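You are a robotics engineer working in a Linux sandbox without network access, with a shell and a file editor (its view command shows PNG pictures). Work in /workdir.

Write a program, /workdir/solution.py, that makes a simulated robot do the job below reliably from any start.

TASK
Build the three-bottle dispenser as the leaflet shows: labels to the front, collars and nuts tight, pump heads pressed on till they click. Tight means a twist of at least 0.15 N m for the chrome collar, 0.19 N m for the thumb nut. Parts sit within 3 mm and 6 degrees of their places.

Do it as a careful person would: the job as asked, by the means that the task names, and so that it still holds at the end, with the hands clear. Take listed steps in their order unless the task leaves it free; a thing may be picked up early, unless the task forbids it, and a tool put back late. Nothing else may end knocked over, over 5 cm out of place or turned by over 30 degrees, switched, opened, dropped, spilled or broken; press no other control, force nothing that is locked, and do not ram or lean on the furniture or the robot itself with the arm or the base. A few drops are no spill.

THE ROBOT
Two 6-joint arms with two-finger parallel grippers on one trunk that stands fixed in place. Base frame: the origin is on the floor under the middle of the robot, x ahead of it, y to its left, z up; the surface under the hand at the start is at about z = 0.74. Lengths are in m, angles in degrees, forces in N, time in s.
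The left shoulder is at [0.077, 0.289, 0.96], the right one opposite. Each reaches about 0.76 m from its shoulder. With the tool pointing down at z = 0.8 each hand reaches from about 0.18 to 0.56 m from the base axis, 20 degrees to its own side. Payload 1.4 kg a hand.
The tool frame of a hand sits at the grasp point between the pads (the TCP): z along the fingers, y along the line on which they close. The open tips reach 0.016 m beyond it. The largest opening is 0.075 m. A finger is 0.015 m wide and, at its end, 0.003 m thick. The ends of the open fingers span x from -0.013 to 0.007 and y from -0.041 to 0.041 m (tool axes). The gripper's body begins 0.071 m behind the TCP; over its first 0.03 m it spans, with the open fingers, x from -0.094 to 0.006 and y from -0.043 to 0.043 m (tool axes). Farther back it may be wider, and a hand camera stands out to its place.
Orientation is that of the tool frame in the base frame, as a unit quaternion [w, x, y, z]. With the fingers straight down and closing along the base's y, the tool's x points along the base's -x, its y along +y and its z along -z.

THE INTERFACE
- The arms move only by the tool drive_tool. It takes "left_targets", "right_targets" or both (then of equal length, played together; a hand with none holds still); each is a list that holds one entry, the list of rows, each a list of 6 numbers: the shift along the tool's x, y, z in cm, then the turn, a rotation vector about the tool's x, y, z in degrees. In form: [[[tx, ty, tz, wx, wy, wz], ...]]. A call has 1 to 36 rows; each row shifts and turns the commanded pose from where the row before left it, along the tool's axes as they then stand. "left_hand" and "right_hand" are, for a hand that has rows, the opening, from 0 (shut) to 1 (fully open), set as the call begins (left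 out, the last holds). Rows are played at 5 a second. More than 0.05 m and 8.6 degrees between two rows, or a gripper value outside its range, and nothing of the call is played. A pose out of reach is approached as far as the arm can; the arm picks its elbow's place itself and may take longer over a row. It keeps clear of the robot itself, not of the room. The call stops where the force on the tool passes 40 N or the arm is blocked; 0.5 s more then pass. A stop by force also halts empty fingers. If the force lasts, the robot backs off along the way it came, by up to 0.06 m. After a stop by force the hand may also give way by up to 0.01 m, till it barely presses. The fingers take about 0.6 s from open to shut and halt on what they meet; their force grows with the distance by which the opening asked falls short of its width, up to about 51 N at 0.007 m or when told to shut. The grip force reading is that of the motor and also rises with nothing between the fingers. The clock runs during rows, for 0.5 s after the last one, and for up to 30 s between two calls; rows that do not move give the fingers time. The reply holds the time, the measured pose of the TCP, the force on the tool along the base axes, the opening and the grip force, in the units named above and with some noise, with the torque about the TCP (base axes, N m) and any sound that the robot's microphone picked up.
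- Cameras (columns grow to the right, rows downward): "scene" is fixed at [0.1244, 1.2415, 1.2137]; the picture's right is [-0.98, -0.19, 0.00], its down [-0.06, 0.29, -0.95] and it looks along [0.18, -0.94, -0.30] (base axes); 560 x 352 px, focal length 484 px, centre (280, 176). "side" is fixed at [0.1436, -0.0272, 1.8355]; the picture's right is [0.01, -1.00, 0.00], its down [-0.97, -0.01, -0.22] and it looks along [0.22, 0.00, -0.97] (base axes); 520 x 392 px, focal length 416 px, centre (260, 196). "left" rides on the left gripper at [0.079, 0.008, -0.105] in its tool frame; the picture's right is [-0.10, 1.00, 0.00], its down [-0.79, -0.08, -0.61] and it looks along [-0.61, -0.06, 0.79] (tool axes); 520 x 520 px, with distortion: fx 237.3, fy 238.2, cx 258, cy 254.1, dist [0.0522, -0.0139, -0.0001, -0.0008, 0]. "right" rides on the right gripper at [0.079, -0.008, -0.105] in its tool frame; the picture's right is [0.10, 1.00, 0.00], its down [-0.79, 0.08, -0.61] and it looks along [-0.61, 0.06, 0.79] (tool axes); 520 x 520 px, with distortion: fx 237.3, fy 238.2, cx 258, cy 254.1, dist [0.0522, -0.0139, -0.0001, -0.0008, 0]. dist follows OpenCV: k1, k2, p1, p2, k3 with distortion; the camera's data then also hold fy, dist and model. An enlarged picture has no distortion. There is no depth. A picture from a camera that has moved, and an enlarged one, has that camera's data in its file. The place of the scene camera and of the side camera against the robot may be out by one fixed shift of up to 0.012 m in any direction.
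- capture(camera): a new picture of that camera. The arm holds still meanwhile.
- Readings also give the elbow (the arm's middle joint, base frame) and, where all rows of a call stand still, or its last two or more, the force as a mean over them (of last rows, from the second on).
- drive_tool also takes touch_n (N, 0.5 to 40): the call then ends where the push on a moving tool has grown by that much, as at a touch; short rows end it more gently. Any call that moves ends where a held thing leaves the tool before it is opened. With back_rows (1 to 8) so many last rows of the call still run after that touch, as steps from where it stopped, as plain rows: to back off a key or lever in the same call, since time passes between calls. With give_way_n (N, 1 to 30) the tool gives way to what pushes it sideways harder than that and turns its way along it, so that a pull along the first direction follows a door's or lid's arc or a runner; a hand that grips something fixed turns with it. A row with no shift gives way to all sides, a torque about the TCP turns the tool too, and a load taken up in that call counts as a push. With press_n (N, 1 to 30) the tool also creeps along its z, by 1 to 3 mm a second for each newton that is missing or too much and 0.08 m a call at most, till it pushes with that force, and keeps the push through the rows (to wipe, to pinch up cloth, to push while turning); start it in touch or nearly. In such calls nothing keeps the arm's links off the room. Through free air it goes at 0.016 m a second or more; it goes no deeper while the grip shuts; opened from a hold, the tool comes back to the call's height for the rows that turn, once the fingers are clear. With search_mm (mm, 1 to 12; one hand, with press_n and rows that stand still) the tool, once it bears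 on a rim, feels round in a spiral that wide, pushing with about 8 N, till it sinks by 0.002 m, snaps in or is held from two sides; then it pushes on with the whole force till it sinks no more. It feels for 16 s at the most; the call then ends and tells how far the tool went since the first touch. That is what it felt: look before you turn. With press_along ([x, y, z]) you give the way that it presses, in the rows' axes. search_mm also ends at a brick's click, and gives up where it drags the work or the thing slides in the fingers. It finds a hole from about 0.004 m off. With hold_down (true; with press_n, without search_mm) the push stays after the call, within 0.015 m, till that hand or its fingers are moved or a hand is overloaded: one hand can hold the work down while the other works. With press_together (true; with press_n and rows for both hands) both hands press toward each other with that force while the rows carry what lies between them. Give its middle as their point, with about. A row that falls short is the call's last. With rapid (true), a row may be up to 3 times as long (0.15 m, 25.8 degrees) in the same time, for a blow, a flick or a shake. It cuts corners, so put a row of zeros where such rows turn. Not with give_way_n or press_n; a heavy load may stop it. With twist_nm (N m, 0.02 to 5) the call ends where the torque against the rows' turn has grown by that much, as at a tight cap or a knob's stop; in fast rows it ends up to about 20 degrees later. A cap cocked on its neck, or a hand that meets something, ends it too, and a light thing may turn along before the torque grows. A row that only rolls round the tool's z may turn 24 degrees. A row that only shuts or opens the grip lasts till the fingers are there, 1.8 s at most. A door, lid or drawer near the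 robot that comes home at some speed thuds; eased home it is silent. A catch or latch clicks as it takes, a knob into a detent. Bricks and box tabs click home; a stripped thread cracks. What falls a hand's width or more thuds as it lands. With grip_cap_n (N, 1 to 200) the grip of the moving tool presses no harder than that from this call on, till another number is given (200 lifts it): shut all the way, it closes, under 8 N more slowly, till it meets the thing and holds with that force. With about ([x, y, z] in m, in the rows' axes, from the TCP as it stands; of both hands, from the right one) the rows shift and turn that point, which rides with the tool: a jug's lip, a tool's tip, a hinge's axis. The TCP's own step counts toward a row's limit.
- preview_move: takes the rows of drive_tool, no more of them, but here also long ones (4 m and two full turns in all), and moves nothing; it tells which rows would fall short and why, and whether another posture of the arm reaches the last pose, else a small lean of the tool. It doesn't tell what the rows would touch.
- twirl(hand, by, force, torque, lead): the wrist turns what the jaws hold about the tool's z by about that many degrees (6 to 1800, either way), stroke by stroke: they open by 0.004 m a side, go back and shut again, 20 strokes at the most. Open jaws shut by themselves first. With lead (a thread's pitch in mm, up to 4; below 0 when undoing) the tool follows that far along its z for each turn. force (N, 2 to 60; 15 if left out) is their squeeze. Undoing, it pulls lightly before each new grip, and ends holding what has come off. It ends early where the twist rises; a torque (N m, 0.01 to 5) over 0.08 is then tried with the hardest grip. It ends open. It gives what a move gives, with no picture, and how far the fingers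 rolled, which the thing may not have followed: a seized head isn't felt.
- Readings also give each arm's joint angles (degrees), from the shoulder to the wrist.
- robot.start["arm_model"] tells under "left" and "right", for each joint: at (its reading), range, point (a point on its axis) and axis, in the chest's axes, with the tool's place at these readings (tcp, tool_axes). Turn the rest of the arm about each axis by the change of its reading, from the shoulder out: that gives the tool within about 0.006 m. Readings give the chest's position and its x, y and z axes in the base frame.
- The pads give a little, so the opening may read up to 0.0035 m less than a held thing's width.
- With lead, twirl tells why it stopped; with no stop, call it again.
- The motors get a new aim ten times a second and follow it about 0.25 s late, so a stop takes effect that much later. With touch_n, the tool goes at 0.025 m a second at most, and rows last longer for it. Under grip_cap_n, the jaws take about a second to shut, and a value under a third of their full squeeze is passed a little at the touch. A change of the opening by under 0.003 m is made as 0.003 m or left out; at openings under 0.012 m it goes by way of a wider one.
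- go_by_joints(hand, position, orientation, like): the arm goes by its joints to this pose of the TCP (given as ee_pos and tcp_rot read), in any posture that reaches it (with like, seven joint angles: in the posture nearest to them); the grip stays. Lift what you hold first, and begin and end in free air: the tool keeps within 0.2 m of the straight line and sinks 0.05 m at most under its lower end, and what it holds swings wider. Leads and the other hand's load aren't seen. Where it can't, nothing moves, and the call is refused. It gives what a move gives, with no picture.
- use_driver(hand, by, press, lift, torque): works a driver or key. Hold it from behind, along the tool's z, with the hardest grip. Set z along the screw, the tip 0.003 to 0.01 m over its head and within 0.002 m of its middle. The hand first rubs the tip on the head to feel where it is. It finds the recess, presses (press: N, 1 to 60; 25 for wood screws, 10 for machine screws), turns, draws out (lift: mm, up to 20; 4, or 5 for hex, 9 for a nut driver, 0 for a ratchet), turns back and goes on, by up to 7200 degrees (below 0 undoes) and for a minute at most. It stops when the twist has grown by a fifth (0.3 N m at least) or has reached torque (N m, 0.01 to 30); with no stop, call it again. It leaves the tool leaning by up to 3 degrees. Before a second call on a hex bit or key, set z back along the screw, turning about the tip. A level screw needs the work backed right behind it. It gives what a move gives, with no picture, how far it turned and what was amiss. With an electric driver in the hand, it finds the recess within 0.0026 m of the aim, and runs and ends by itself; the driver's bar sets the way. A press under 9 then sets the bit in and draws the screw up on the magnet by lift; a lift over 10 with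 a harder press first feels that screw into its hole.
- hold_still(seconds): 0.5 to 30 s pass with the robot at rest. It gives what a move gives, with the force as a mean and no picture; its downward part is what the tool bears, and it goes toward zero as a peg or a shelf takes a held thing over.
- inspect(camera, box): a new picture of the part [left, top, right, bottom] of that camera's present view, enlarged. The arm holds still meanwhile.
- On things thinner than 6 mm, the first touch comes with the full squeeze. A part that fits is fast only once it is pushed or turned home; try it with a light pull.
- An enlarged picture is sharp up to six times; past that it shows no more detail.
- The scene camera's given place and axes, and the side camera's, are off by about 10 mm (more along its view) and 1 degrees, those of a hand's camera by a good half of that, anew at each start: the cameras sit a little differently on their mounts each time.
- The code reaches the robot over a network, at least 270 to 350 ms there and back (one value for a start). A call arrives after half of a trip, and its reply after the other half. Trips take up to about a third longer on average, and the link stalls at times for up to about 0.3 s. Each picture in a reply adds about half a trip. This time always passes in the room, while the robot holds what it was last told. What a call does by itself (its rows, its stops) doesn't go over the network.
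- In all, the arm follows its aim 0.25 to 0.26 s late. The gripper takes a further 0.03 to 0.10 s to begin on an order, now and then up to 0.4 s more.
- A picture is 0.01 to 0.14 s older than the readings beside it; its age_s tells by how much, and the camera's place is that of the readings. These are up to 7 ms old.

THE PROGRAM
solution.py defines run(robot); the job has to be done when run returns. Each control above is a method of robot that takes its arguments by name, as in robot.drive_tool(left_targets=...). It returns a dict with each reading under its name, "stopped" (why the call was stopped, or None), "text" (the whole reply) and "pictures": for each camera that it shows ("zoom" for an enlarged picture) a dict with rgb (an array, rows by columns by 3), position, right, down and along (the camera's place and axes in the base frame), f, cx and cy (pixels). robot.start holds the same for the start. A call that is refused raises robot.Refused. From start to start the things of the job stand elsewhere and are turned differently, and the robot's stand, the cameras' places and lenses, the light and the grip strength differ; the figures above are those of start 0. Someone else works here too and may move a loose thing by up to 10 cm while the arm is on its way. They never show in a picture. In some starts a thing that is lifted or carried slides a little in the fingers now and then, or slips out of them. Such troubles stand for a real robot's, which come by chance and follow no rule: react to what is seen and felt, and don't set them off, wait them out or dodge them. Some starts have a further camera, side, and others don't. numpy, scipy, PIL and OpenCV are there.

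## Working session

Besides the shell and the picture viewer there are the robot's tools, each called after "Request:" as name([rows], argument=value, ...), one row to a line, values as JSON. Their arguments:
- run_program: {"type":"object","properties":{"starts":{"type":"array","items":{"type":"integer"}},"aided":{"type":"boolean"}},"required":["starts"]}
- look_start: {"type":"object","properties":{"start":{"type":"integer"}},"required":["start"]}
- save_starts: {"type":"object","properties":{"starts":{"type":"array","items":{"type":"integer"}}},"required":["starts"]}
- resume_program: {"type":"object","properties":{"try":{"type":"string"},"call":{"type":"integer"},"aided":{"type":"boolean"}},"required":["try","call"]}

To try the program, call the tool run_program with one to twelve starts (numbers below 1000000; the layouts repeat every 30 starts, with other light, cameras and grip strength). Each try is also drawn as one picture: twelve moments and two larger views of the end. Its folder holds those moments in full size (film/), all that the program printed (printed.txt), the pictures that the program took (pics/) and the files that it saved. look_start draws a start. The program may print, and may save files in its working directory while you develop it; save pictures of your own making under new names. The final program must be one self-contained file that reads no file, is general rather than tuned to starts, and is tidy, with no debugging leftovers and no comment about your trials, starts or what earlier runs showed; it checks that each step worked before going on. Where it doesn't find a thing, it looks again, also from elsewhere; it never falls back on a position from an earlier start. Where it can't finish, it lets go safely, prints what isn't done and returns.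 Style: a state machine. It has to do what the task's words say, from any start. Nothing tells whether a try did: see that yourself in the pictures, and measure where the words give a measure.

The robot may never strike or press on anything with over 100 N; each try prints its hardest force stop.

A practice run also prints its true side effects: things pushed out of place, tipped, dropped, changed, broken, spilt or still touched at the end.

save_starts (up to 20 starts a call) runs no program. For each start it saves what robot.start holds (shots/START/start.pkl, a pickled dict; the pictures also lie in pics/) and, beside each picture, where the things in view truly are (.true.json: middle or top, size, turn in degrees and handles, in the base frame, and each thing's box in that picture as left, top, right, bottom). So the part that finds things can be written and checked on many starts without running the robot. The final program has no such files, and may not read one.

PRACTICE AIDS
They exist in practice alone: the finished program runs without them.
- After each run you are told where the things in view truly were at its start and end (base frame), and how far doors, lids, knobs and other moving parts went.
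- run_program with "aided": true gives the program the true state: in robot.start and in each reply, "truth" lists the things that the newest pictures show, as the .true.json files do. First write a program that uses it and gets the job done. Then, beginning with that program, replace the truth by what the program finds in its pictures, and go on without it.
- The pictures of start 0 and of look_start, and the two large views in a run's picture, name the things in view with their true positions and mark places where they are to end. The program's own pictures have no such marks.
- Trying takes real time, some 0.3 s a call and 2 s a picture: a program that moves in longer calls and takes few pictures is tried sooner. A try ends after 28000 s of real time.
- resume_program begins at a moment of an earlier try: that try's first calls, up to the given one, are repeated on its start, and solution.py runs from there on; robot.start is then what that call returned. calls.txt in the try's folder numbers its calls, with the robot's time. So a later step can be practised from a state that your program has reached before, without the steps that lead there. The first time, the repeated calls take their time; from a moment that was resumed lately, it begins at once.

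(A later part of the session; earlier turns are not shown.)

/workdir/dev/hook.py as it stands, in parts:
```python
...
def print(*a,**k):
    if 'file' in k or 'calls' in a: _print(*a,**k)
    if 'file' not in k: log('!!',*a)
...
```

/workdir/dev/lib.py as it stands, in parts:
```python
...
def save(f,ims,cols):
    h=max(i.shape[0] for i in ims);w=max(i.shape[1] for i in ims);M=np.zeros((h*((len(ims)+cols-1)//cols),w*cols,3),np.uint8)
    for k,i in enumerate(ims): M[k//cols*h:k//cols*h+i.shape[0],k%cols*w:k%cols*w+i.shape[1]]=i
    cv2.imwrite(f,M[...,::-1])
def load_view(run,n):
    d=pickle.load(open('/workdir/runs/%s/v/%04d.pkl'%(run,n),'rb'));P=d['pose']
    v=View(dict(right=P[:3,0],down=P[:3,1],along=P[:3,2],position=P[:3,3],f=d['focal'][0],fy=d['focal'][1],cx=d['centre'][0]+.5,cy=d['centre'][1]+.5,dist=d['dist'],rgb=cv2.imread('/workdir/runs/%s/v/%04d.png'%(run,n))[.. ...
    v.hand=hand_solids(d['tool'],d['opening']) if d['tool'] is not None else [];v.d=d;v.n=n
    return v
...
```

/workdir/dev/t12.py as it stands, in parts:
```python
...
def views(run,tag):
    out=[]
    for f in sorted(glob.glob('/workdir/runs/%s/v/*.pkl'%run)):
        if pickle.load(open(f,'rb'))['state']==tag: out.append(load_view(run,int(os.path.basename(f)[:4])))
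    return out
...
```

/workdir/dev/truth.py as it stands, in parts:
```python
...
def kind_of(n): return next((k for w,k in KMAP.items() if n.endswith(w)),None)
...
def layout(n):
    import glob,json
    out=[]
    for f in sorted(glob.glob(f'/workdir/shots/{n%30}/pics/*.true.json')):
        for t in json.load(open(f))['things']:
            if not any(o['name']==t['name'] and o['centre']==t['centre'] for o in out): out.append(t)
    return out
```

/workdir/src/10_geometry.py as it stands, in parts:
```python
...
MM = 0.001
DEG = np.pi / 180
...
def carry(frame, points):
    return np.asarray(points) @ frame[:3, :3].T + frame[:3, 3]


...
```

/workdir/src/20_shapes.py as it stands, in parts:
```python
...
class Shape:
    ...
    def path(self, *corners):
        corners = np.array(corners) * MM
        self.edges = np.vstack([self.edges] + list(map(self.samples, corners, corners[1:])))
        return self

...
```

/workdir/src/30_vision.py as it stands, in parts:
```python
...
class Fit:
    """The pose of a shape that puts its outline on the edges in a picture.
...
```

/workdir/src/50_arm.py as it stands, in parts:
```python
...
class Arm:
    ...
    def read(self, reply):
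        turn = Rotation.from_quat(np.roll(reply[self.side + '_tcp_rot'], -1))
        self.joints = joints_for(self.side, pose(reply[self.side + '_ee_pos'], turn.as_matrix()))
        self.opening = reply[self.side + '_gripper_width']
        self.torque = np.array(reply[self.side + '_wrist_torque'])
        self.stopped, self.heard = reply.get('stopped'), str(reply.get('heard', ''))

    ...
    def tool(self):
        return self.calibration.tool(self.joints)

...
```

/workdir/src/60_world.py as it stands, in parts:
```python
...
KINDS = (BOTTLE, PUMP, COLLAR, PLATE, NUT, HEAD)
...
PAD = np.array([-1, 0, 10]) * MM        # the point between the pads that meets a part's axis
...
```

```bash
cd /workdir && cat dev/t28.py; echo ----; cat dev/t22.py | head -40; echo ----; cat dev/lib.py; echo ---; cat dev/t12.py | head -40; echo ---; cat dev/truth.py; echo ---; cat dev/sum.py; echo; cat dev/exp.py
```

```text
exec(open('/workdir/dev/t22.py').read().split("if __name__")[0])
v=load_view('023_start12',303);x=v.d['fits'][0];tool=v.d['tool']
for wide in (1,3,5,8):
    sp=np.kron(np.eye(2),tool[:3,:3])*np.r_[np.array([1.5*wide,.5,1.5*wide**.5])*MM,np.array([.7,3*wide**.5,1.5])*DEG]
    t0=time.time();f=Fit(v,PLATE.shape,x['guess'],sp,(),x['pivot']);print(wide,f.quality,f.twist[:3]/MM,f.twist[3:]/DEG,time.time()-t0)
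for dx in range(-30,31,6):
    f=Fit(v,PLATE.shape,pose(x['guess'][:3,1]*dx*MM)@x['guess'],x['spread']*1.5,(),x['pivot']);print(dx,'%.2f'%f.quality,(f.pose-x['guess'])[:3,3]/MM)
b=load_state('023_start6',states('023_start6','choose')[-2]);print(b.deck.pose[:3,3],yaw_of(b.deck.pose)/DEG,b.stand.pose[:3,3])
for th in b.loose:
    if th.kind is NUT:
        print(th.pose[:3,3],carry(inverse(b.deck.pose),th.pose[:3,3]));arm=b.arms[1]
        for p in (-20,-10,0,16,30,42):
            print(p,' '.join('%d:%s/%d'%(az,'%.1f'%max(strain(arm.posture(lifted(T,h))) for h in (0,.025)),min(min(t.gap(carry(lifted(T,h),hand_points(.04))) for t in b.things(th) for h in (0,.025))/MM,99)) for az in range(-90,166,15) for T in [grasp(NUT,th.pose,az*DEG,p*DEG)] if strain(arm.posture(T))<9))
----
exec(open('/workdir/dev/lib.py').read())
import time
src=open('/workdir/dev/hook.py').read()
def load_state(run,n):
    st=pickle.load(open('/workdir/runs/%s/s/start.pkl'%run,'rb'))
    class Un(pickle.Unpickler):
        def persistent_load(s,i):
            if i=='robot':return None
            k,v=i.split(':')
            if k=='view':return View(st[v]) if v else None
            if k=='shape':return globals()[v] if v.isupper() else globals()[v.upper()].shape
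            return globals()[v]
    return Un(open('/workdir/runs/%s/s/%04d.pkl'%(run,n),'rb')).load()
def states(run,name):
    return [int(l.split()[2][1:]) for l in open('/workdir/runs/%s/dev.log'%run) if l.startswith('== '+name+' ')]
if __name__=='__main__':
  for run in sys.argv[1:]:
    for n in states(run,'bring')[:15]:
        b=load_state(run,n)
        if b.state!='bring': continue
        b.follow_load();t0=time.time();arm=b.arm
        down=max(0,b.load.pose[2,3]-b.plan.origin[2,3]-b.load.kind.draw);arm.aim=arm.posture(lifted(arm.tool,-down))
        try: p=route(arm,lifted(b.aim(b.plan.drop+.006),RISE),hand_points(arm.opening),carry(b.held,b.load.kind.points),b.things(b.load))
        except Trouble as e: print(run,n,b.load.kind.name,e);continue
        P=np.array([(arm.calibration.tool(j)@b.held)[:3,3] for j in p])
        print(n,b.load.kind.name,'%.1fs'%(time.time()-t0),' '.join('%d'%z for z in (P[:,2]-TABLE)/MM),'gap %.0f'%(min(t.gap(carry(arm.calibration.tool(j),np.vstack([hand_points(arm.opening),carry(b.held,b.load.kind.points)]))) for j in p for t in b.things(b.load))/MM))
----
import glob,pickle,sys,json
for _f in sorted(glob.glob('/workdir/src/*.py')): exec(compile(open(_f).read(),_f,'exec'))
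np.set_printoptions(precision=2,suppress=True,linewidth=170)
def overlay(v,fits=(),sc=1,pts=None):
    im=cv2.resize(v.rgb,None,fx=sc,fy=sc,interpolation=cv2.INTER_CUBIC)
    def dot(u,c):
        if abs(u).max()<5000: cv2.circle(im,tuple(np.round(((u+.5)*sc-.5)*16).astype(int)),16,c,-1,cv2.LINE_AA,4)
    for f in fits:
        if f.quality>0:
            for u,m in zip(v.project(carry(f.pose,f.local)),f.matched): dot(u,(0,255,255) if m else (255,0,0))
    if pts is not None:
        for u in v.project(pts): dot(u,(255,0,255))
    return im
def save(f,ims,cols):
    h=max(i.shape[0] for i in ims);w=max(i.shape[1] for i in ims);M=np.zeros((h*((len(ims)+cols-1)//cols),w*cols,3),np.uint8)
    for k,i in enumerate(ims): M[k//cols*h:k//cols*h+i.shape[0],k%cols*w:k%cols*w+i.shape[1]]=i
    cv2.imwrite(f,M[...,::-1])
def load_view(run,n):
    d=pickle.load(open('/workdir/runs/%s/v/%04d.pkl'%(run,n),'rb'));P=d['pose']
    v=View(dict(right=P[:3,0],down=P[:3,1],along=P[:3,2],position=P[:3,3],f=d['focal'][0],fy=d['focal'][1],cx=d['centre'][0]+.5,cy=d['centre'][1]+.5,dist=d['dist'],rgb=cv2.imread('/workdir/runs/%s/v/%04d.png'%(run,n))[...,::-1]))
    v.hand=hand_solids(d['tool'],d['opening']) if d['tool'] is not None else [];v.d=d;v.n=n
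    return v
exec(open('/workdir/dev/truth.py').read())
---
exec(open('/workdir/dev/lib.py').read())
import os
def views(run,tag):
    out=[]
    for f in sorted(glob.glob('/workdir/runs/%s/v/*.pkl'%run)):
        if pickle.load(open(f,'rb'))['state']==tag: out.append(load_view(run,int(os.path.basename(f)[:4])))
    return out
def run_truth(run):
    out=[]
    for f in sorted(glob.glob('/workdir/runs/%s/v/*.pkl'%run))[::-1]:
        for t in pickle.load(open(f,'rb'))['truth']:
            if not any(o['name']==t['name'] and np.linalg.norm(np.subtract(o['centre'],t['centre']))<.004 for o in out): out.append(t)
    return out
if __name__=='__main__':
    ims=[]
    for n in sys.argv[2].split(','):
        ims+=[cv2.resize(v.rgb,None,fx=float(sys.argv[4]),fy=float(sys.argv[4]),interpolation=cv2.INTER_AREA) for v in views('019_start'+n,sys.argv[1])]
    save('/workdir/pics/m.png',ims,int(sys.argv[3]))
---
KMAP={'bottle':BOTTLE,'white pump':PUMP,'collar':COLLAR,'plate':PLATE,'nut':NUT,'head':HEAD}
def kind_of(n): return next((k for w,k in KMAP.items() if n.endswith(w)),None)
def true_colour(n): return 'green' if 'shampoo' in n else 'orange' if 'body' in n else 'blue' if 'soap' in n else None
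def true_pose(t):
    T=upright((*t['centre'][:2],t['foot_top_z'][0]),(t['yaw']+90)*DEG)@pose((.0095*('head' in t['name']),0,0))
    if 'plate' in t['name'] and abs(yaw_of(T))>2: T=T@upright((0,0,0),np.pi)
    return T
def layout(n):
    import glob,json
    out=[]
    for f in sorted(glob.glob(f'/workdir/shots/{n%30}/pics/*.true.json')):
        for t in json.load(open(f))['things']:
            if not any(o['name']==t['name'] and o['centre']==t['centre'] for o in out): out.append(t)
    return out
---
import sys,re
for run in sys.argv[1:]:
    L=open('/workdir/runs/%s/dev.log'%run).read().split('\n');out=[];cur=None;state=''
    for l in L:
        if l.startswith('=='):
            w=l.split();state=w[1]
            if state=='approach': cur=[' '.join(w[2:3]+w[5:7]+[w[7][0]])+' '+''.join(w[9:11]).split('.')[0][1:]+(' STOP' if 'STOPOVER' in l else '')];out.append(cur)
            elif state in('tighten',) and cur: cur.append('T')
            elif state=='screw' and cur: cur.append('.')
            elif state=='verify' and cur: cur.append(' V')
            elif state in('align','insert','click') and cur: cur.append(' '+state[0])
        elif l.startswith('!!') and 'calls' not in l: cur=None;out.append(['   '+l[:140]])
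        elif cur and l.startswith(' #'):
            if state=='align': cur.append('+')
            if state in('insert','click'): cur.append('S' if 'search=' in l else '*' if 'snap' in l else 'p')
            if state=='tighten': cur.append("'")
        elif cur and l.startswith('  v'):
            w=l.split()
            if w[2].startswith('q') and float(w[2][1:])<=.6: cur.append('(%s?%s)'%(w[1][:2],w[2][2:]))
            elif state=='verify' and w[1]!='STAND': cur.append(' '+re.search(r'd \[(.*?)\]',l).group(1).replace('  ',' ').strip().replace(' ',','))
    print('##',run);print('\n'.join(''.join(c) for c in out))

def experiment(b):
    a=b.arm;Dev.quiet=True;np.set_printoptions(precision=2)
    def seen():
        v=a.look();b.follow_load()
        f=Fit(v,STAND,b.stand.pose,np.repeat([3*MM,.5*DEG],3),b.bodies(b.stand))
        cam=b.stand.pose@inverse(f.pose)@v.pose
        return a.posture(cam@inverse(v.pose)@a.tool),f.quality
    home=a.tool;a.arrive(lifted(home,.035));q0=a.joints.copy();t0=seen()[0];c=np.zeros(6);a.aim=q0
    for d in [1]*7+[-1]*14+[1]*14+[-1]*7:
        c=c+d*.15*DEG*np.array([1,1,-1,1,1,1]);a.follow([q0+c],rest=2);r=a.joints.copy();t,q=seen()
        log('STEP',round(c[0]/DEG,2),'read',(r-q0)/DEG,'later',(a.joints-r)/DEG,'true',(t-t0)/DEG,'%.2f'%q)
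    for rep in range(2):
        a.aim=a.joints;a.arrive(lifted(home,.05));T0=a.tool;q0=a.joints.copy()
        for i in range(4):
            a.press(4,.4);log('FREE',(a.tool-T0)[:3,3]/MM,(a.joints-q0)/DEG,'ideal',(a.posture(lifted(T0,(a.tool-T0)[2,3]))-q0)/DEG)
            if a.tool[2,3]<home[2,3]+.015: break
    a.aim=a.joints;a.arrive(home);T0=a.tool;q0=a.joints.copy()
    for i in range(9):
        a.follow(a.line(a.calibration.tool(a.aim),lifted(T0,-.002*(i+1)),.01),rest=2);log('DOWN',2*(i+1),(a.tool-T0)[:3,3]/MM,(a.joints-q0)/DEG,(a.aim-q0)/DEG)
    return True
```

```bash
cd /workdir && cat runs/023_start12/calls.txt | head -5; ls runs/023_start12 | head -20; grep -n '!!' runs/02[23]_start*/dev.log | cut -c1-220 | head -70
```

```text
1 5.1 s drive_tool
2 9.8 s drive_tool
3 10.2 s capture
4 16.9 s drive_tool
5 17.3 s capture
calls.txt
dev.log
film
film.png
pics
printed.txt
s
solution.py
v
runs/022_start10/dev.log:441:!! align: the stand is not where it was
runs/022_start10/dev.log:450:!! align: the stand is not where it was
runs/022_start10/dev.log:491:!! align: the stand is not where it was
runs/022_start10/dev.log:500:!! align: the stand is not where it was
runs/022_start10/dev.log:536:!! align: the stand is not where it was
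runs/022_start10/dev.log:545:!! align: the stand is not where it was
runs/022_start10/dev.log:579:!! align: the stand is not where it was
runs/022_start10/dev.log:588:!! align: the stand is not where it was
runs/022_start10/dev.log:624:!! align: the stand is not where it was
runs/022_start10/dev.log:629:!! bring: the left hand met something
runs/022_start10/dev.log:633:!! SLIP at [-81.   0. 140.] from [110. 296.  13.]
runs/022_start10/dev.log:638:!! LANDED ('locking plate', [0.407, 0.004, 0.742], [0.74, 0.744], 'tilt', 180, 'moved 15')
runs/022_start10/dev.log:810:!! The dispenser is built.
runs/022_start10/dev.log:812:!! calls 567 time 1333.1 real 1905
runs/022_start11/dev.log:398:!! insert: the collar does not go down
runs/022_start11/dev.log:450:!! align: the stand is not where it was
runs/022_start11/dev.log:459:!! align: the stand is not where it was
runs/022_start11/dev.log:494:!! align: the stand is not where it was
runs/022_start11/dev.log:503:!! align: the stand is not where it was
runs/022_start11/dev.log:540:!! align: the stand is not where it was
runs/022_start11/dev.log:549:!! align: the stand is not where it was
runs/022_start11/dev.log:588:!! align: the stand is not where it was
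runs/022_start11/dev.log:597:!! align: the stand is not where it was
runs/022_start11/dev.log:632:!! align: the stand is not where it was
runs/022_start11/dev.log:641:!! align: the stand is not where it was
runs/022_start11/dev.log:676:!! align: the stand is not where it was
runs/022_start11/dev.log:685:!! align: the stand is not where it was
runs/022_start11/dev.log:719:!! align: the stand is not where it was
runs/022_start11/dev.log:728:!! align: the stand is not where it was
runs/022_start11/dev.log:733:!! bring: the left hand met something
runs/022_start11/dev.log:737:!! SLIP at [116. 296.  55.] from [114. 300.  12.]
runs/022_start11/dev.log:742:!! LANDED ('locking plate', [0.589, 0.341, 0.754], [0.752, 0.756], 'tilt', 0, 'moved 24')
runs/022_start11/dev.log:752:!! Not done: plate at 0 mm, nut at 116 mm, nut at -116 mm, head at 62 mm, head at 0 mm, head at -62 mm
runs/022_start11/dev.log:754:!! calls 519 time 1203.8 real 1774
runs/022_start12/dev.log:404:!! approach: the nut is not where it was
runs/022_start12/dev.log:488:!! bring: the right hand met something
runs/022_start12/dev.log:492:!! SLIP at [   7. -364.  116.] from [  -8. -362.    0.]
runs/022_start12/dev.log:497:!! LANDED ('pump head', [0.506, -0.277, 0.75], [0.74, 0.761], 'tilt', 180, 'moved 86')
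runs/022_start12/dev.log:503:!! approach: the head is not where it was
runs/022_start12/dev.log:585:!! The dispenser is built.
runs/022_start12/dev.log:587:!! calls 412 time 993.0 real 1279
runs/022_start13/dev.log:229:!! grip: the fingers missed the pump
runs/022_start13/dev.log:450:!! grip: the fingers missed the nut
runs/022_start13/dev.log:653:!! The dispenser is built.
runs/022_start13/dev.log:655:!! calls 463 time 1094.2 real 1428
runs/022_start6/dev.log:120:!! bring: the left hand met something
runs/022_start6/dev.log:124:!! SLIP at [-28. 353. 168.] from [-132.  407.    1.]
runs/022_start6/dev.log:129:!! LANDED ('square body wash bottle', [0.475, 0.399, 0.778], [0.756, 0.8], 'tilt', 90, 'moved 150')
runs/022_start6/dev.log:152:!! bring: the left hand met something
runs/022_start6/dev.log:156:!! SLIP at [-113.  204.  127.] from [-156.  234.   -1.]
runs/022_start6/dev.log:161:!! LANDED ('square hand soap bottle', [0.303, 0.167, 0.762], [0.74, 0.784], 'tilt', 90, 'moved 71')
runs/022_start6/dev.log:177:!! bring: the right hand met something
runs/022_start6/dev.log:181:!! SLIP at [ 32.  12. 149.] from [ 130. -251.    5.]
runs/022_start6/dev.log:186:!! LANDED ('white pump', [0.389, -0.043, 0.767], [0.735, 0.798], 'tilt', 111, 'moved 65')
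runs/022_start6/dev.log:202:!! bring: no clear way for the left hand
runs/022_start6/dev.log:211:!! align: the stand is not where it was
runs/022_start6/dev.log:215:!! bring: no clear way for the left hand
runs/022_start6/dev.log:219:!! bring: no clear way for the left hand
runs/022_start6/dev.log:266:!! approach: no clear way for the left hand
runs/022_start6/dev.log:278:!! choose: there is no way to bring the nut at 116 mm
runs/022_start6/dev.log:288:!! choose: there is no way to bring the nut at 116 mm
runs/022_start6/dev.log:297:!! choose: there is no way to bring the nut at 116 mm
runs/022_start6/dev.log:306:!! choose: there is no way to bring the nut at 116 mm
runs/022_start6/dev.log:315:!! choose: there is no way to bring the nut at 116 mm
runs/022_start6/dev.log:324:!! choose: there is no way to bring the nut at 116 mm
runs/022_start6/dev.log:335:!! Not done: nut at 116 mm, nut at -116 mm
runs/022_start6/dev.log:337:!! calls 241 time 621.9 real 658
runs/022_start7/dev.log:125:!! bring: no clear way for the left hand
runs/022_start7/dev.log:165:!! bring: no clear way for the left hand
runs/022_start7/dev.log:635:!! The dispenser is built.
```

```bash
cd /workdir && cat > dev/t29.py <<'E'
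exec(open('/workdir/dev/t22.py').read().split("if __name__")[0])
import collections,os
K={k.name:k for k in KINDS};R=collections.defaultdict(list)
for run in sys.argv[1:]:
  for f in sorted(glob.glob('/workdir/runs/%s/v/*.pkl'%run)):
    d=pickle.load(open(f,'rb'))
    if d['state'] not in('lift','align','insert','click'): continue
    for x in d['fits'][:1]:
        if x['shape'] not in K or np.linalg.norm(x['pivot']-carry(d['tool'],PAD))>1e-4: continue
        v=load_view(run,int(os.path.basename(f)[:4]));tool=d['tool'];k=K[x['shape']]
        oth=[(T,globals()[n].solids if n.isupper() else K[n].shape.solids) for T,n in x['others'] if n]
        out=[]
        for sh,ro in (((1.5,.5,1.5),(.7,3,1.5)),((12,.5,4),(.7,8,1.5))):
            sp=np.kron(np.eye(2),tool[:3,:3])*np.r_[np.array(sh)*MM,np.array(ro)*DEG]
            g=Fit(v,k.shape,x['guess'],sp,oth,x['pivot']);out.append(g)
        a,b=out;dd=np.linalg.norm((a.pose-b.pose)[:3,3])/MM
        R[k.name].append(a.quality)
        if dd>1.5 or a.quality<.75: print(run,v.n,d['state'],k.name,'narrow %.2f n%d'%(a.quality,a.count),np.kron(np.eye(2),tool[:3,:3]).T@a.twist/np.r_[[MM]*3,[DEG]*3],'wide %.2f n%d'%(b.quality,b.count),np.kron(np.eye(2),tool[:3,:3]).T@b.twist/np.r_[[MM]*3,[DEG]*3])
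for k,q in R.items(): print(k,len(q),np.percentile(q,[5,25,50,75,95]))
E
time python3 dev/t29.py 023_start6 023_start8 023_start12 023_start14 022_start10 022_start11 022_start7
```

```text
023_start6 165 lift pump narrow 0.94 n173 [ 0.6   0.24 -0.44 -0.1  -0.    0.2 ] wide 0.87 n160 [-1.26  0.59  1.78 -0.    1.18 -0.01]
023_start8 112 align bottle narrow 0.67 n96 [-0.81 -0.16 -1.49  0.18 -0.31  1.24] wide 0.75 n106 [-3.01  0.15  0.25  0.39  2.96  0.58]
023_start8 118 align bottle narrow 0.72 n96 [-0.35  0.06 -0.19 -0.09 -0.4   0.12] wide 0.75 n97 [-2.05  0.1   0.22  0.04  1.42  0.27]
023_start8 121 align bottle narrow 0.77 n101 [-0.02 -0.03  0.08  0.04  0.18  0.07] wide 0.78 n100 [-1.48  0.18  0.2   0.53  2.18  0.25]
023_start12 220 insert pump narrow 0.79 n81 [-0.56 -0.03  0.11  0.12 -2.05 -0.16] wide 0.92 n95 [ 0.42 -0.19 -0.95  0.23 -1.79 -0.34]
023_start12 303 align plate narrow 0.62 n122 [ 1.77 -0.32  4.88 -0.01  0.9   0.35] wide 0.86 n172 [18.19 -0.26  2.15  0.35  1.14  0.29]
023_start12 305 align plate narrow 0.63 n119 [ 0.28  0.2   1.3  -0.11 -0.88  0.25] wide 0.86 n170 [18.32  0.36 -1.57  0.22 -0.69  0.18]
023_start12 307 align plate narrow 0.61 n113 [ 0.72  0.05  1.52 -0.07  0.02  0.06] wide 0.70 n129 [-16.3   -0.06   4.07  -0.25  -0.09   0.09]
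023_start12 309 align plate narrow 0.61 n115 [ 0.97  0.05  1.47 -0.12  0.13  0.08] wide 0.68 n123 [-11.77   0.02   3.73   0.02   0.26   0.06]
023_start12 312 insert plate narrow 0.64 n118 [ 0.22 -0.03  1.98 -0.18 -0.67  0.03] wide 0.65 n117 [-10.69  -0.05   3.78   0.05  -0.63  -0.01]
023_start12 315 insert plate narrow 0.63 n111 [-0.06  0.01  1.65  0.07 -1.02  0.11] wide 0.68 n121 [-10.51  -0.07   3.16   0.06  -0.96   0.12]
023_start12 318 align plate narrow 0.60 n106 [ 1.71  0.02  1.21 -0.22 -0.93  0.2 ] wide 0.67 n119 [-10.03  -0.06   2.84  -0.14  -1.04   0.16]
023_start12 320 align plate narrow 0.66 n118 [ 1.15 -0.03  1.94 -0.18 -0.03 -0.  ] wide 0.65 n114 [-8.36 -0.05  3.21  0.1  -0.09 -0.04]
023_start12 322 align plate narrow 0.64 n113 [-0.25 -0.03  2.11 -0.13 -0.12 -0.02] wide 0.82 n150 [18.37  0.1  -0.22  0.09 -0.18 -0.07]
023_start12 324 align plate narrow 0.62 n112 [-0.79  0.26  1.18 -0.09  0.65  0.22] wide 0.69 n122 [-7.81 -0.04  2.93 -0.04 -0.23 -0.02]
023_start12 326 insert plate narrow 0.64 n112 [-1.07  0.22  1.2  -0.2  -0.38  0.21] wide 0.65 n115 [-9.65  0.15  2.38 -0.12 -0.29  0.21]
023_start12 328 insert plate narrow 0.56 n100 [-1.83 -0.01  2.2  -0.06  0.15  0.03] wide 0.85 n154 [18.79  0.22 -0.27  0.26  0.38  0.02]
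023_start12 331 insert plate narrow 0.68 n118 [-0.88 -0.19  2.37 -0.01 -1.34 -0.14] wide 0.63 n111 [-11.99  -0.28   3.45  -0.1   -1.46  -0.15]
023_start12 334 align plate narrow 0.63 n111 [-2.27  0.07  2.01  0.06  0.22  0.03] wide 0.68 n119 [-8.76  0.01  2.69  0.12  0.15  0.03]
023_start12 336 align plate narrow 0.62 n108 [-2.22  0.15  1.4  -0.33  0.29  0.16] wide 0.65 n114 [-11.74   0.12   2.87   0.07   0.56   0.12]
023_start12 338 align plate narrow 0.66 n115 [-1.71  0.03  2.19  0.03  0.15  0.01] wide 0.61 n106 [-5.57 -0.04  2.62 -0.13  0.05  0.03]
023_start12 340 align plate narrow 0.62 n109 [ 1.15  0.02  1.93 -0.06  0.05  0.01] wide 0.63 n109 [-7.84 -0.08  3.07  0.04  0.06 -0.  ]
023_start12 343 insert plate narrow 0.70 n122 [ 0.52 -0.15  2.44 -0.04 -0.8  -0.15] wide 0.70 n122 [ 0.5  -0.15  2.52  0.02 -0.81 -0.16]
023_start12 345 insert plate narrow 0.66 n114 [ 0.42 -0.02  1.69 -0.3  -0.09  0.05] wide 0.66 n114 [-8.54 -0.04  2.67 -0.08  0.02  0.03]
023_start12 348 insert plate narrow 0.65 n113 [-0.21  0.04  1.66 -0.12 -0.07 -0.01] wide 0.66 n115 [-0.17  0.05  1.71 -0.06 -0.08 -0.01]
023_start12 351 align plate narrow 0.64 n109 [ 0.11  0.16  1.06 -0.18 -0.34  0.14] wide 0.65 n112 [-7.06  0.1   1.78 -0.21 -0.35  0.15]
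023_start12 353 align plate narrow 0.67 n116 [-0.66  0.04  1.65 -0.26 -0.24  0.01] wide 0.65 n111 [-5.76 -0.01  2.57  0.1  -0.08 -0.01]
023_start12 355 align plate narrow 0.68 n116 [ 1.65 -0.02  1.91 -0.39  0.15  0.05] wide 0.60 n104 [-5.91 -0.02  2.99  0.1   0.36 -0.01]
023_start12 357 align plate narrow 0.66 n113 [-1.42  0.    2.08 -0.18 -0.11  0.03] wide 0.58 n99 [-4.27 -0.02  2.57  0.02 -0.08  0.  ]
023_start12 360 insert plate narrow 0.63 n108 [-0.12  0.02  1.94 -0.2  -0.14  0.01] wide 0.64 n109 [-5.72 -0.03  2.79  0.13  0.03 -0.02]
023_start12 363 insert plate narrow 0.64 n109 [-0.94 -0.17  2.61 -0.03 -1.46 -0.2 ] wide 0.69 n118 [-7.06 -0.18  3.4   0.05 -1.1  -0.19]
023_start12 366 align plate narrow 0.66 n113 [-0.61  0.11  1.85  0.07  0.3   0.07] wide 0.64 n108 [-6.41  0.05  2.37  0.02  0.33  0.06]
023_start12 368 align plate narrow 0.62 n106 [-0.35  0.2   1.42  0.04  0.53  0.14] wide 0.60 n102 [-5.35  0.1   1.82 -0.14  0.49  0.16]
023_start12 370 align plate narrow 0.67 n114 [-1.04 -0.01  2.17 -0.21  0.08  0.01] wide 0.61 n103 [-6.75 -0.02  2.68  0.09  0.16 -0.02]
023_start12 372 align plate narrow 0.64 n109 [-0.6   0.01  2.06 -0.02 -0.02 -0.01] wide 0.68 n117 [-7.5  -0.05  2.94  0.06  0.33 -0.01]
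023_start12 375 insert plate narrow 0.62 n106 [ 0.14  0.05  2.06  0.06 -0.19  0.04] wide 0.62 n104 [-5.51  0.    2.43  0.01 -0.15  0.05]
023_start12 377 insert plate narrow 0.70 n119 [ 0.01  0.03  1.99 -0.14 -0.08 -0.01] wide 0.69 n117 [ 0.08  0.04  2.04 -0.07 -0.11 -0.02]
023_start12 380 insert plate narrow 0.64 n108 [-1.61  0.07  1.64 -0.08 -0.07  0.03] wide 0.65 n110 [-1.8   0.08  1.78  0.05 -0.03  0.03]
023_start12 383 align plate narrow 0.63 n106 [-0.72  0.06  1.55 -0.04 -0.09  0.04] wide 0.66 n110 [-3.45  0.07  1.96 -0.06  0.14  0.04]
023_start12 385 align plate narrow 0.63 n105 [-1.24  0.17  1.45 -0.15  0.37  0.11] wide 0.63 n104 [-4.99  0.15  1.99 -0.06  0.58  0.11]
023_start12 387 align plate narrow 0.63 n103 [-1.12  0.01  1.93 -0.11 -0.02  0.01] wide 0.66 n111 [ 5.72  0.08  1.74  0.08  0.1  -0.01]
023_start12 389 align plate narrow 0.61 n100 [-0.83  0.03  1.79 -0.07 -0.11  0.02] wide 0.65 n109 [-3.18  0.02  2.2   0.09 -0.1   0.  ]
023_start12 392 insert plate narrow 0.59 n99 [-0.23  0.02  2.09 -0.06  0.05  0.03] wide 0.60 n100 [-0.15  0.01  2.15 -0.1   0.05  0.03]
023_start12 394 insert plate narrow 0.59 n99 [-0.09  0.06  1.96  0.03  0.06  0.01] wide 0.62 n104 [-0.28 -0.16  2.87  0.05 -0.62 -0.2 ]
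023_start12 397 insert plate narrow 0.65 n110 [ 0.14 -0.13  2.43 -0.12 -0.39 -0.16] wide 0.65 n108 [ 0.07 -0.14  2.49 -0.11 -0.39 -0.15]
023_start12 400 align plate narrow 0.59 n120 [ 1.54  0.22  0.57  0.17 11.26 -0.15] wide 0.57 n116 [ 6.    0.19 -0.56 -0.08 11.3  -0.11]
023_start12 402 align plate narrow 0.56 n109 [-0.84  0.22  0.99 -0.07 10.72 -0.08] wide 0.56 n114 [ 3.93  0.2  -0.03 -0.03 10.8  -0.07]
023_start12 404 insert plate narrow 0.62 n108 [ 0.84  0.3   0.46 -0.15  4.17  0.21] wide 0.63 n109 [ 3.47  0.32  0.07 -0.16  4.1   0.2 ]
023_start12 406 insert plate narrow 0.63 n104 [-0.52  0.01  2.13 -0.05 -3.8   0.01] wide 0.63 n105 [ 2.19  0.04  2.04  0.06 -3.78  0.  ]
023_start14 106 insert bottle narrow 0.94 n149 [-0.22 -0.06  0.54 -0.22  0.32 -0.16] wide 0.84 n134 [-0.23 -0.11 -2.01 -0.18  0.66  0.11]
022_start10 82 align bottle narrow 0.71 n148 [ 1.85 -0.37  6.22  0.13  0.26  0.02] wide 0.84 n177 [ 2.17 -0.29  8.33  0.24 -0.15 -0.05]
022_start10 143 align bottle narrow 0.74 n128 [ 2.56  0.1   4.29 -0.16  0.26 -0.08] wide 0.74 n128 [ 2.38  0.23  5.44 -0.09  0.54 -0.25]
022_start10 152 insert bottle narrow 0.73 n113 [ 0.01  0.08  0.18  0.19  0.07 -0.03] wide 0.75 n116 [-0.21 -0.01  0.4  -0.08  0.39 -0.1 ]
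022_start10 227 insert pump narrow 0.78 n73 [ 0.61 -0.16  0.44  0.19 -1.62 -0.42] wide 0.91 n86 [-0.74 -0.05  1.87  0.21 -1.91 -0.5 ]
022_start11 176 insert pump narrow 0.91 n77 [ 0.79 -0.11 -0.94  0.09 -1.23 -0.28] wide 0.92 n87 [ 2.59 -0.19 -2.94 -0.06 -1.48  0.29]
022_start11 287 insert collar narrow 0.94 n63 [-0.31 -0.06  0.42  0.03  4.71 -0.16] wide 0.83 n43 [-0.37 -0.63  3.33  0.3  11.36 -1.79]
022_start11 296 insert collar narrow 0.90 n86 [ 0.03  0.1  -0.05 -0.02  0.04  0.06] wide 0.78 n71 [-0.05  0.32  2.03  0.04  5.14 -0.3 ]
022_start11 304 align collar narrow 0.97 n94 [ 0.21  0.02 -0.27  0.    0.07 -0.03] wide 0.79 n78 [-0.23 -0.65  2.33  0.11  5.13 -0.55]
022_start11 307 align collar narrow 0.97 n94 [ 0.03  0.01 -0.02 -0.   -0.01  0.  ] wide 0.69 n67 [-0.06 -0.23  2.18  0.05  5.09 -0.26]
022_start11 310 align collar narrow 0.98 n95 [ 0.03  0.   -0.04 -0.    0.03  0.  ] wide 0.76 n74 [ 0.03 -0.33  2.01  0.05  5.13 -0.25]
022_start11 313 align collar narrow 0.99 n96 [-0.04  0.    0.05  0.01 -0.03 -0.03] wide 0.78 n78 [-0.26 -0.77  2.43  0.07  5.07 -0.35]
022_start7 112 lift bottle narrow 0.75 n115 [ 0.4  -0.14 -1.23 -0.14 -0.44  0.07] wide 0.76 n117 [ 0.51 -0.09 -1.39 -0.09 -0.52  0.17]
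022_start7 125 insert bottle narrow 0.85 n83 [ 0.05 -0.04 -0.04 -0.19 -0.54 -0.18] wide 0.80 n81 [-0.07  0.39 -2.58  0.29 -0.71 -0.18]
022_start7 180 insert pump narrow 0.94 n88 [ 1.31 -0.29 -1.47  0.11 -2.03 -0.3 ] wide 0.85 n83 [ 2.43 -0.32 -2.75  0.01 -1.45  0.09]
022_start7 304 insert collar narrow 0.67 n44 [-0.05  0.01  0.03 -0.02 -0.07  0.04] wide 0.67 n40 [-0.08 -0.01  0.07  0.01 -0.07 -0.01]
bottle 116 [0.76 0.83 0.87 0.9  0.93]
pump 119 [0.87 0.91 0.94 0.96 0.98]
collar 117 [0.85 0.9  0.91 0.94 0.98]
plate 124 [0.61 0.65 0.83 0.87 0.91]
nut 58 [0.89 0.91 0.93 0.94 0.99]
head 95 [0.91 0.94 0.94 0.96 0.98]
real	1m40.732s
user	3m7.839s
sys	0m0.963s
```

```bash
cd /workdir && rm -rf /tmp/src_024 && cp -r src /tmp/src_024 && cat > dev/t30.py <<'E'
exec(open('/workdir/dev/t12.py').read().split("if __name__")[0])
ims=[]
for run in ['022_start6','022_start8','022_start10','022_start12','023_start8']:
    vs=views(run,'dropped')
    for v in vs:
        print(run,v.n,[(t['name'],t['centre'],t['foot_top_z'],t['tilt'],t['yaw']) for t in v.d['truth'] if t.get('tilt',0)>10 and kind_of(t['name'])])
    ims+=[v.rgb for v in vs[::3]]
save('/workdir/pics/m.png',[cv2.resize(i,(400,400),interpolation=cv2.INTER_AREA) for i in ims],4)
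E
python3 dev/t30.py | cut -c1-260
```

```text
022_start6 111 [('square body wash bottle', [0.475, 0.399, 0.778], [0.756, 0.8], 90, -105.0)]
022_start6 113 [('square body wash bottle', [0.475, 0.399, 0.778], [0.756, 0.8], 90, -105.0)]
022_start6 116 [('square body wash bottle', [0.475, 0.399, 0.778], [0.756, 0.8], 90, -105.0)]
022_start6 135 [('square body wash bottle', [0.475, 0.399, 0.778], [0.756, 0.8], 90, -105.0), ('square hand soap bottle', [0.303, 0.167, 0.762], [0.74, 0.784], 90, 152.0)]
022_start6 137 [('square body wash bottle', [0.475, 0.399, 0.778], [0.756, 0.8], 90, -105.0), ('square hand soap bottle', [0.303, 0.167, 0.762], [0.74, 0.784], 90, 152.0)]
022_start6 140 [('square body wash bottle', [0.475, 0.399, 0.778], [0.756, 0.8], 90, -105.0), ('square hand soap bottle', [0.303, 0.167, 0.762], [0.74, 0.784], 90, 152.0)]
022_start6 154 [('white pump', [0.389, -0.043, 0.767], [0.735, 0.798], 111, -36.0), ('square body wash bottle', [0.475, 0.399, 0.778], [0.756, 0.8], 90, -105.0), ('square hand soap bottle', [0.303, 0.167, 0.762], [0.74, 0.784], 90, 152.0)]
022_start6 156 [('white pump', [0.389, -0.043, 0.767], [0.735, 0.798], 111, -36.0), ('square body wash bottle', [0.475, 0.399, 0.778], [0.756, 0.8], 90, -105.0), ('square hand soap bottle', [0.303, 0.167, 0.762], [0.74, 0.784], 90, 152.0)]
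022_start6 159 [('white pump', [0.389, -0.043, 0.767], [0.735, 0.798], 111, -36.0), ('square body wash bottle', [0.475, 0.399, 0.778], [0.756, 0.8], 90, -105.0), ('square hand soap bottle', [0.303, 0.167, 0.762], [0.74, 0.784], 90, 152.0)]
022_start8 117 [('square body wash bottle', [0.316, 0.468, 0.762], [0.74, 0.784], 90, 151.0)]
022_start8 119 [('square body wash bottle', [0.316, 0.468, 0.762], [0.74, 0.784], 90, 151.0)]
022_start8 122 [('square body wash bottle', [0.316, 0.468, 0.762], [0.74, 0.784], 90, 151.0)]
022_start10 449 [('locking plate', [0.407, 0.004, 0.742], [0.74, 0.744], 180, -90.0)]
022_start10 451 [('locking plate', [0.407, 0.004, 0.742], [0.74, 0.744], 180, -90.0)]
022_start10 454 [('locking plate', [0.407, 0.004, 0.742], [0.74, 0.744], 180, -90.0)]
022_start12 353 [('pump head', [0.506, -0.277, 0.75], [0.74, 0.761], 180, -69.0)]
022_start12 355 [('pump head', [0.506, -0.277, 0.75], [0.74, 0.761], 180, -69.0)]
022_start12 358 [('pump head', [0.506, -0.277, 0.75], [0.74, 0.761], 180, -69.0)]
023_start8 216 [('white pump', [0.498, -0.112, 0.759], [0.731, 0.788], 69, -59.0)]
023_start8 218 [('white pump', [0.498, -0.112, 0.759], [0.731, 0.788], 69, -59.0)]
023_start8 221 [('white pump', [0.498, -0.112, 0.759], [0.731, 0.788], 69, -59.0)]
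```

View /workdir/pics/m.png

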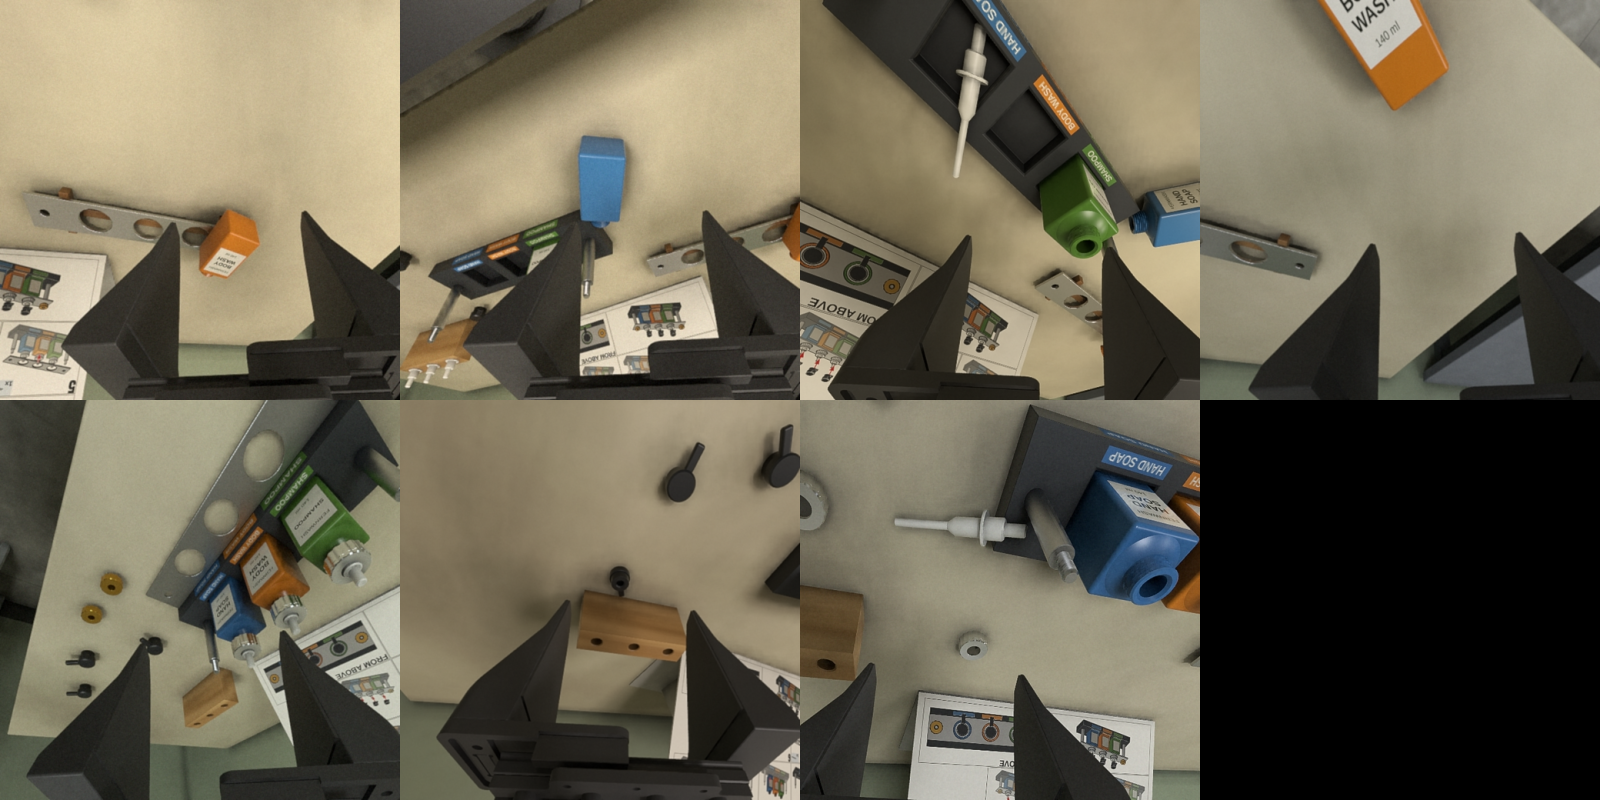

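```bash
cd /workdir && grep -h "== approach.*plate" runs/02[123]_start*/dev.log | awk '{print $6,$8,$10,$11,$12,$13,$14,$15,$16}' | uniq -c; grep -A14 "== approach.*plate" runs/022_start10/dev.log | grep -v "^  v" | head -30 | cut -c1-200; python3 - <<'E'
exec(open('/workdir/dev/lib.py').read())
for n in range(20):
    L=layout(n);d={t['name']:t for t in L}
    st=[t for t in L if 'stand' in t['name']][0];pl=[t for t in L if 'plate' in t['name']][0]
    print(n,st['centre'],st['yaw'],pl['centre'],pl['yaw'],[t['name'] for t in L if not kind_of(t['name'])] if n==0 else '')
E
```

```text
      1 plate left [10. 0.] az-90 seat cost5.7  
      1 plate left [10. 5.] az-90 seat cost6.6  
      1 plate left [20. 10.] az-90 seat cost6.4  
      3 plate left [20. 10.] az-90 seat cost6.5  
      2 plate left [10. 5.] az-90 seat cost5.9  
      1 plate left [10. 5.] az-90 seat cost6.0  
      2 plate left [10. 5.] az-90 seat cost6.1  
      1 plate left [10. 5.] az-90 seat cost6.2  
      1 plate left [10. 5.] az-90 seat cost6.1  
      1 plate left [10. 0.] az-90 seat cost4.9  
      1 plate left [10. 0.] az-90 seat cost5.0  
      1 plate left [0. 5.] az-90 seat cost1.3  
      1 plate right [10. 0.] az90 seat cost0.4  
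      1 plate left [10. 5.] az-90 seat cost5.5  
      1 plate left [10. 5.] az-90 seat cost1.6  
      3 plate left [10. 5.] az-90 seat cost1.7  
      1 plate left [10. 5.] az-90 seat cost1.6  
      1 plate left [10. 5.] az-90 seat cost1.7  
      1 plate left [10. 5.] az-90 seat cost1.6  
      9 plate left [10. 0.] az-90 seat cost5.0  
      1 plate left [10. 0.] az-90 seat cost5.2  
      1 plate left [10. 0.] az-90 seat cost5.1  
      1 plate left [10. 0.] az-90 seat cost4.6  
      1 plate left [10. 5.] az-90 seat cost5.5  
== approach @315 740s real1040 plate 0 left pitch/roll [10.  5.] az-90 seat cost6.6
 #316 749s r n30 [ 219.5 -382.  -164.1] open=1 F [ 1.2 -1.   0.4] T [0.01, -0.02, 0.02] w74.9 f0   
 #317 755s l n28 [-294.4   -4.7  212.1] open=0.853 F [-1.1  0.3  0.2] T [0.0, 0.02, 0.03] w64.0 f0   
== grip @318 755s real1051 plate 0
 #319 759s l n11 [ 4.7 -4.8 30.1]  F [-0.  -0.2  0.3] T [0.05, 0.02, -0.01] w64.0 f0   
 #321 763s l n11 [ 2.4 -1.3  0.4]  F [-0.2 -0.1  0.5] T [-0.01, 0.03, 0.0] w64.0 f0   
 #322 765s l n5 [0. 0. 0.] grip=200 open=0 F [-3.  -0.2  0.7] T [0.07, 0.04, 0.01] w49.1 f52   
== lift @322 765s real1059 plate 0
 #323 767s l n6 [ -4.6   3.2 -29.3]  F [ 0.5  0.1 -2. ] T [0.01, -0.03, -0.02] w49.1 f52   
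== bring @324 767s real1064 plate 0
 #325 776s l n33 [-304.2 -200.1  -74.7]  F [-0.3 -0.3 -0.2] T [0.02, 0.01, 0.03] w49.1 f52   
--
== approach @350 828s real1166 plate 0 left pitch/roll [20. 10.] az-90 seat cost6.4
 #351 833s l n14 [ 9.2 -5.1 12.8] open=0.853 F [-0.1 -0.2  0.5] T [0.01, 0.02, 0.03] w64.2 f0   
== grip @352 833s real1170 plate 0
 #353 837s l n11 [ 8.8 -5.6 21.7]  F [-0.4 -0.3  0.7] T [0.02, 0.01, 0.03] w64.2 f0   
 #355 840s l n5 [0. 0. 0.] grip=200 open=0 F [-0.6 -0.1  1.6] T [0.04, -0.03, -0.02] w49.4 f53   
== lift @355 840s real1177 plate 0
 #356 842s l n6 [ -9.9   4.8 -27.8]  F [-0.1 -0.1 -1.6] T [0.01, -0.03, 0.02] w49.4 f52   
== bring @357 842s real1181 plate 0
 #358 849s l n30 [-308.4 -203.6  -34.7]  F [-0.2 -0.1 -0.2] T [0.01, 0.02, 0.02] w49.4 f52   
 #361 855s l n17 [-3.5 87.  17.2]  F [ 1.5 -1.  -0.8] T [0.06, 0.0, 0.01] w49.4 f52   
--
== approach @378 894s real1268 plate 0 left pitch/roll [20. 10.] az-90 seat cost6.5
 #379 897s l n8 [ 4.3 -1.  13.4] open=0.853 F [-0.2 -0.1  0.8] T [0.0, 0.06, 0.03] w64.2 f0   
== grip @380 897s real1271 plate 0
 #381 901s l n11 [ 9.5 -6.  24.9]  F [-0.2 -0.3  0.5] T [0.03, 0.06, 0.01] w64.2 f0   
 #383 904s l n5 [0. 0. 0.] grip=200 open=0 F [-1.9 -0.4  1.4] T [0.06, -0.04, -0.01] w49.4 f52   
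== lift @383 904s real1277 plate 0
 #384 906s l n6 [ -9.9   5.4 -27.4]  F [ 0.3 -0.1 -2.2] T [0.03, -0.01, -0.03] w49.4 f52   
0 [0.37, 0.05, 0.795] -90.0 [0.48, 0.35, 0.754] -90.0 ['dispenser stand']
1 [0.52, 0.05, 0.795] -90.0 [0.63, 0.35, 0.754] -90.0 Traceback (most recent call last):
  File "<stdin>", line 4, in <module>
IndexError: list index out of range
```

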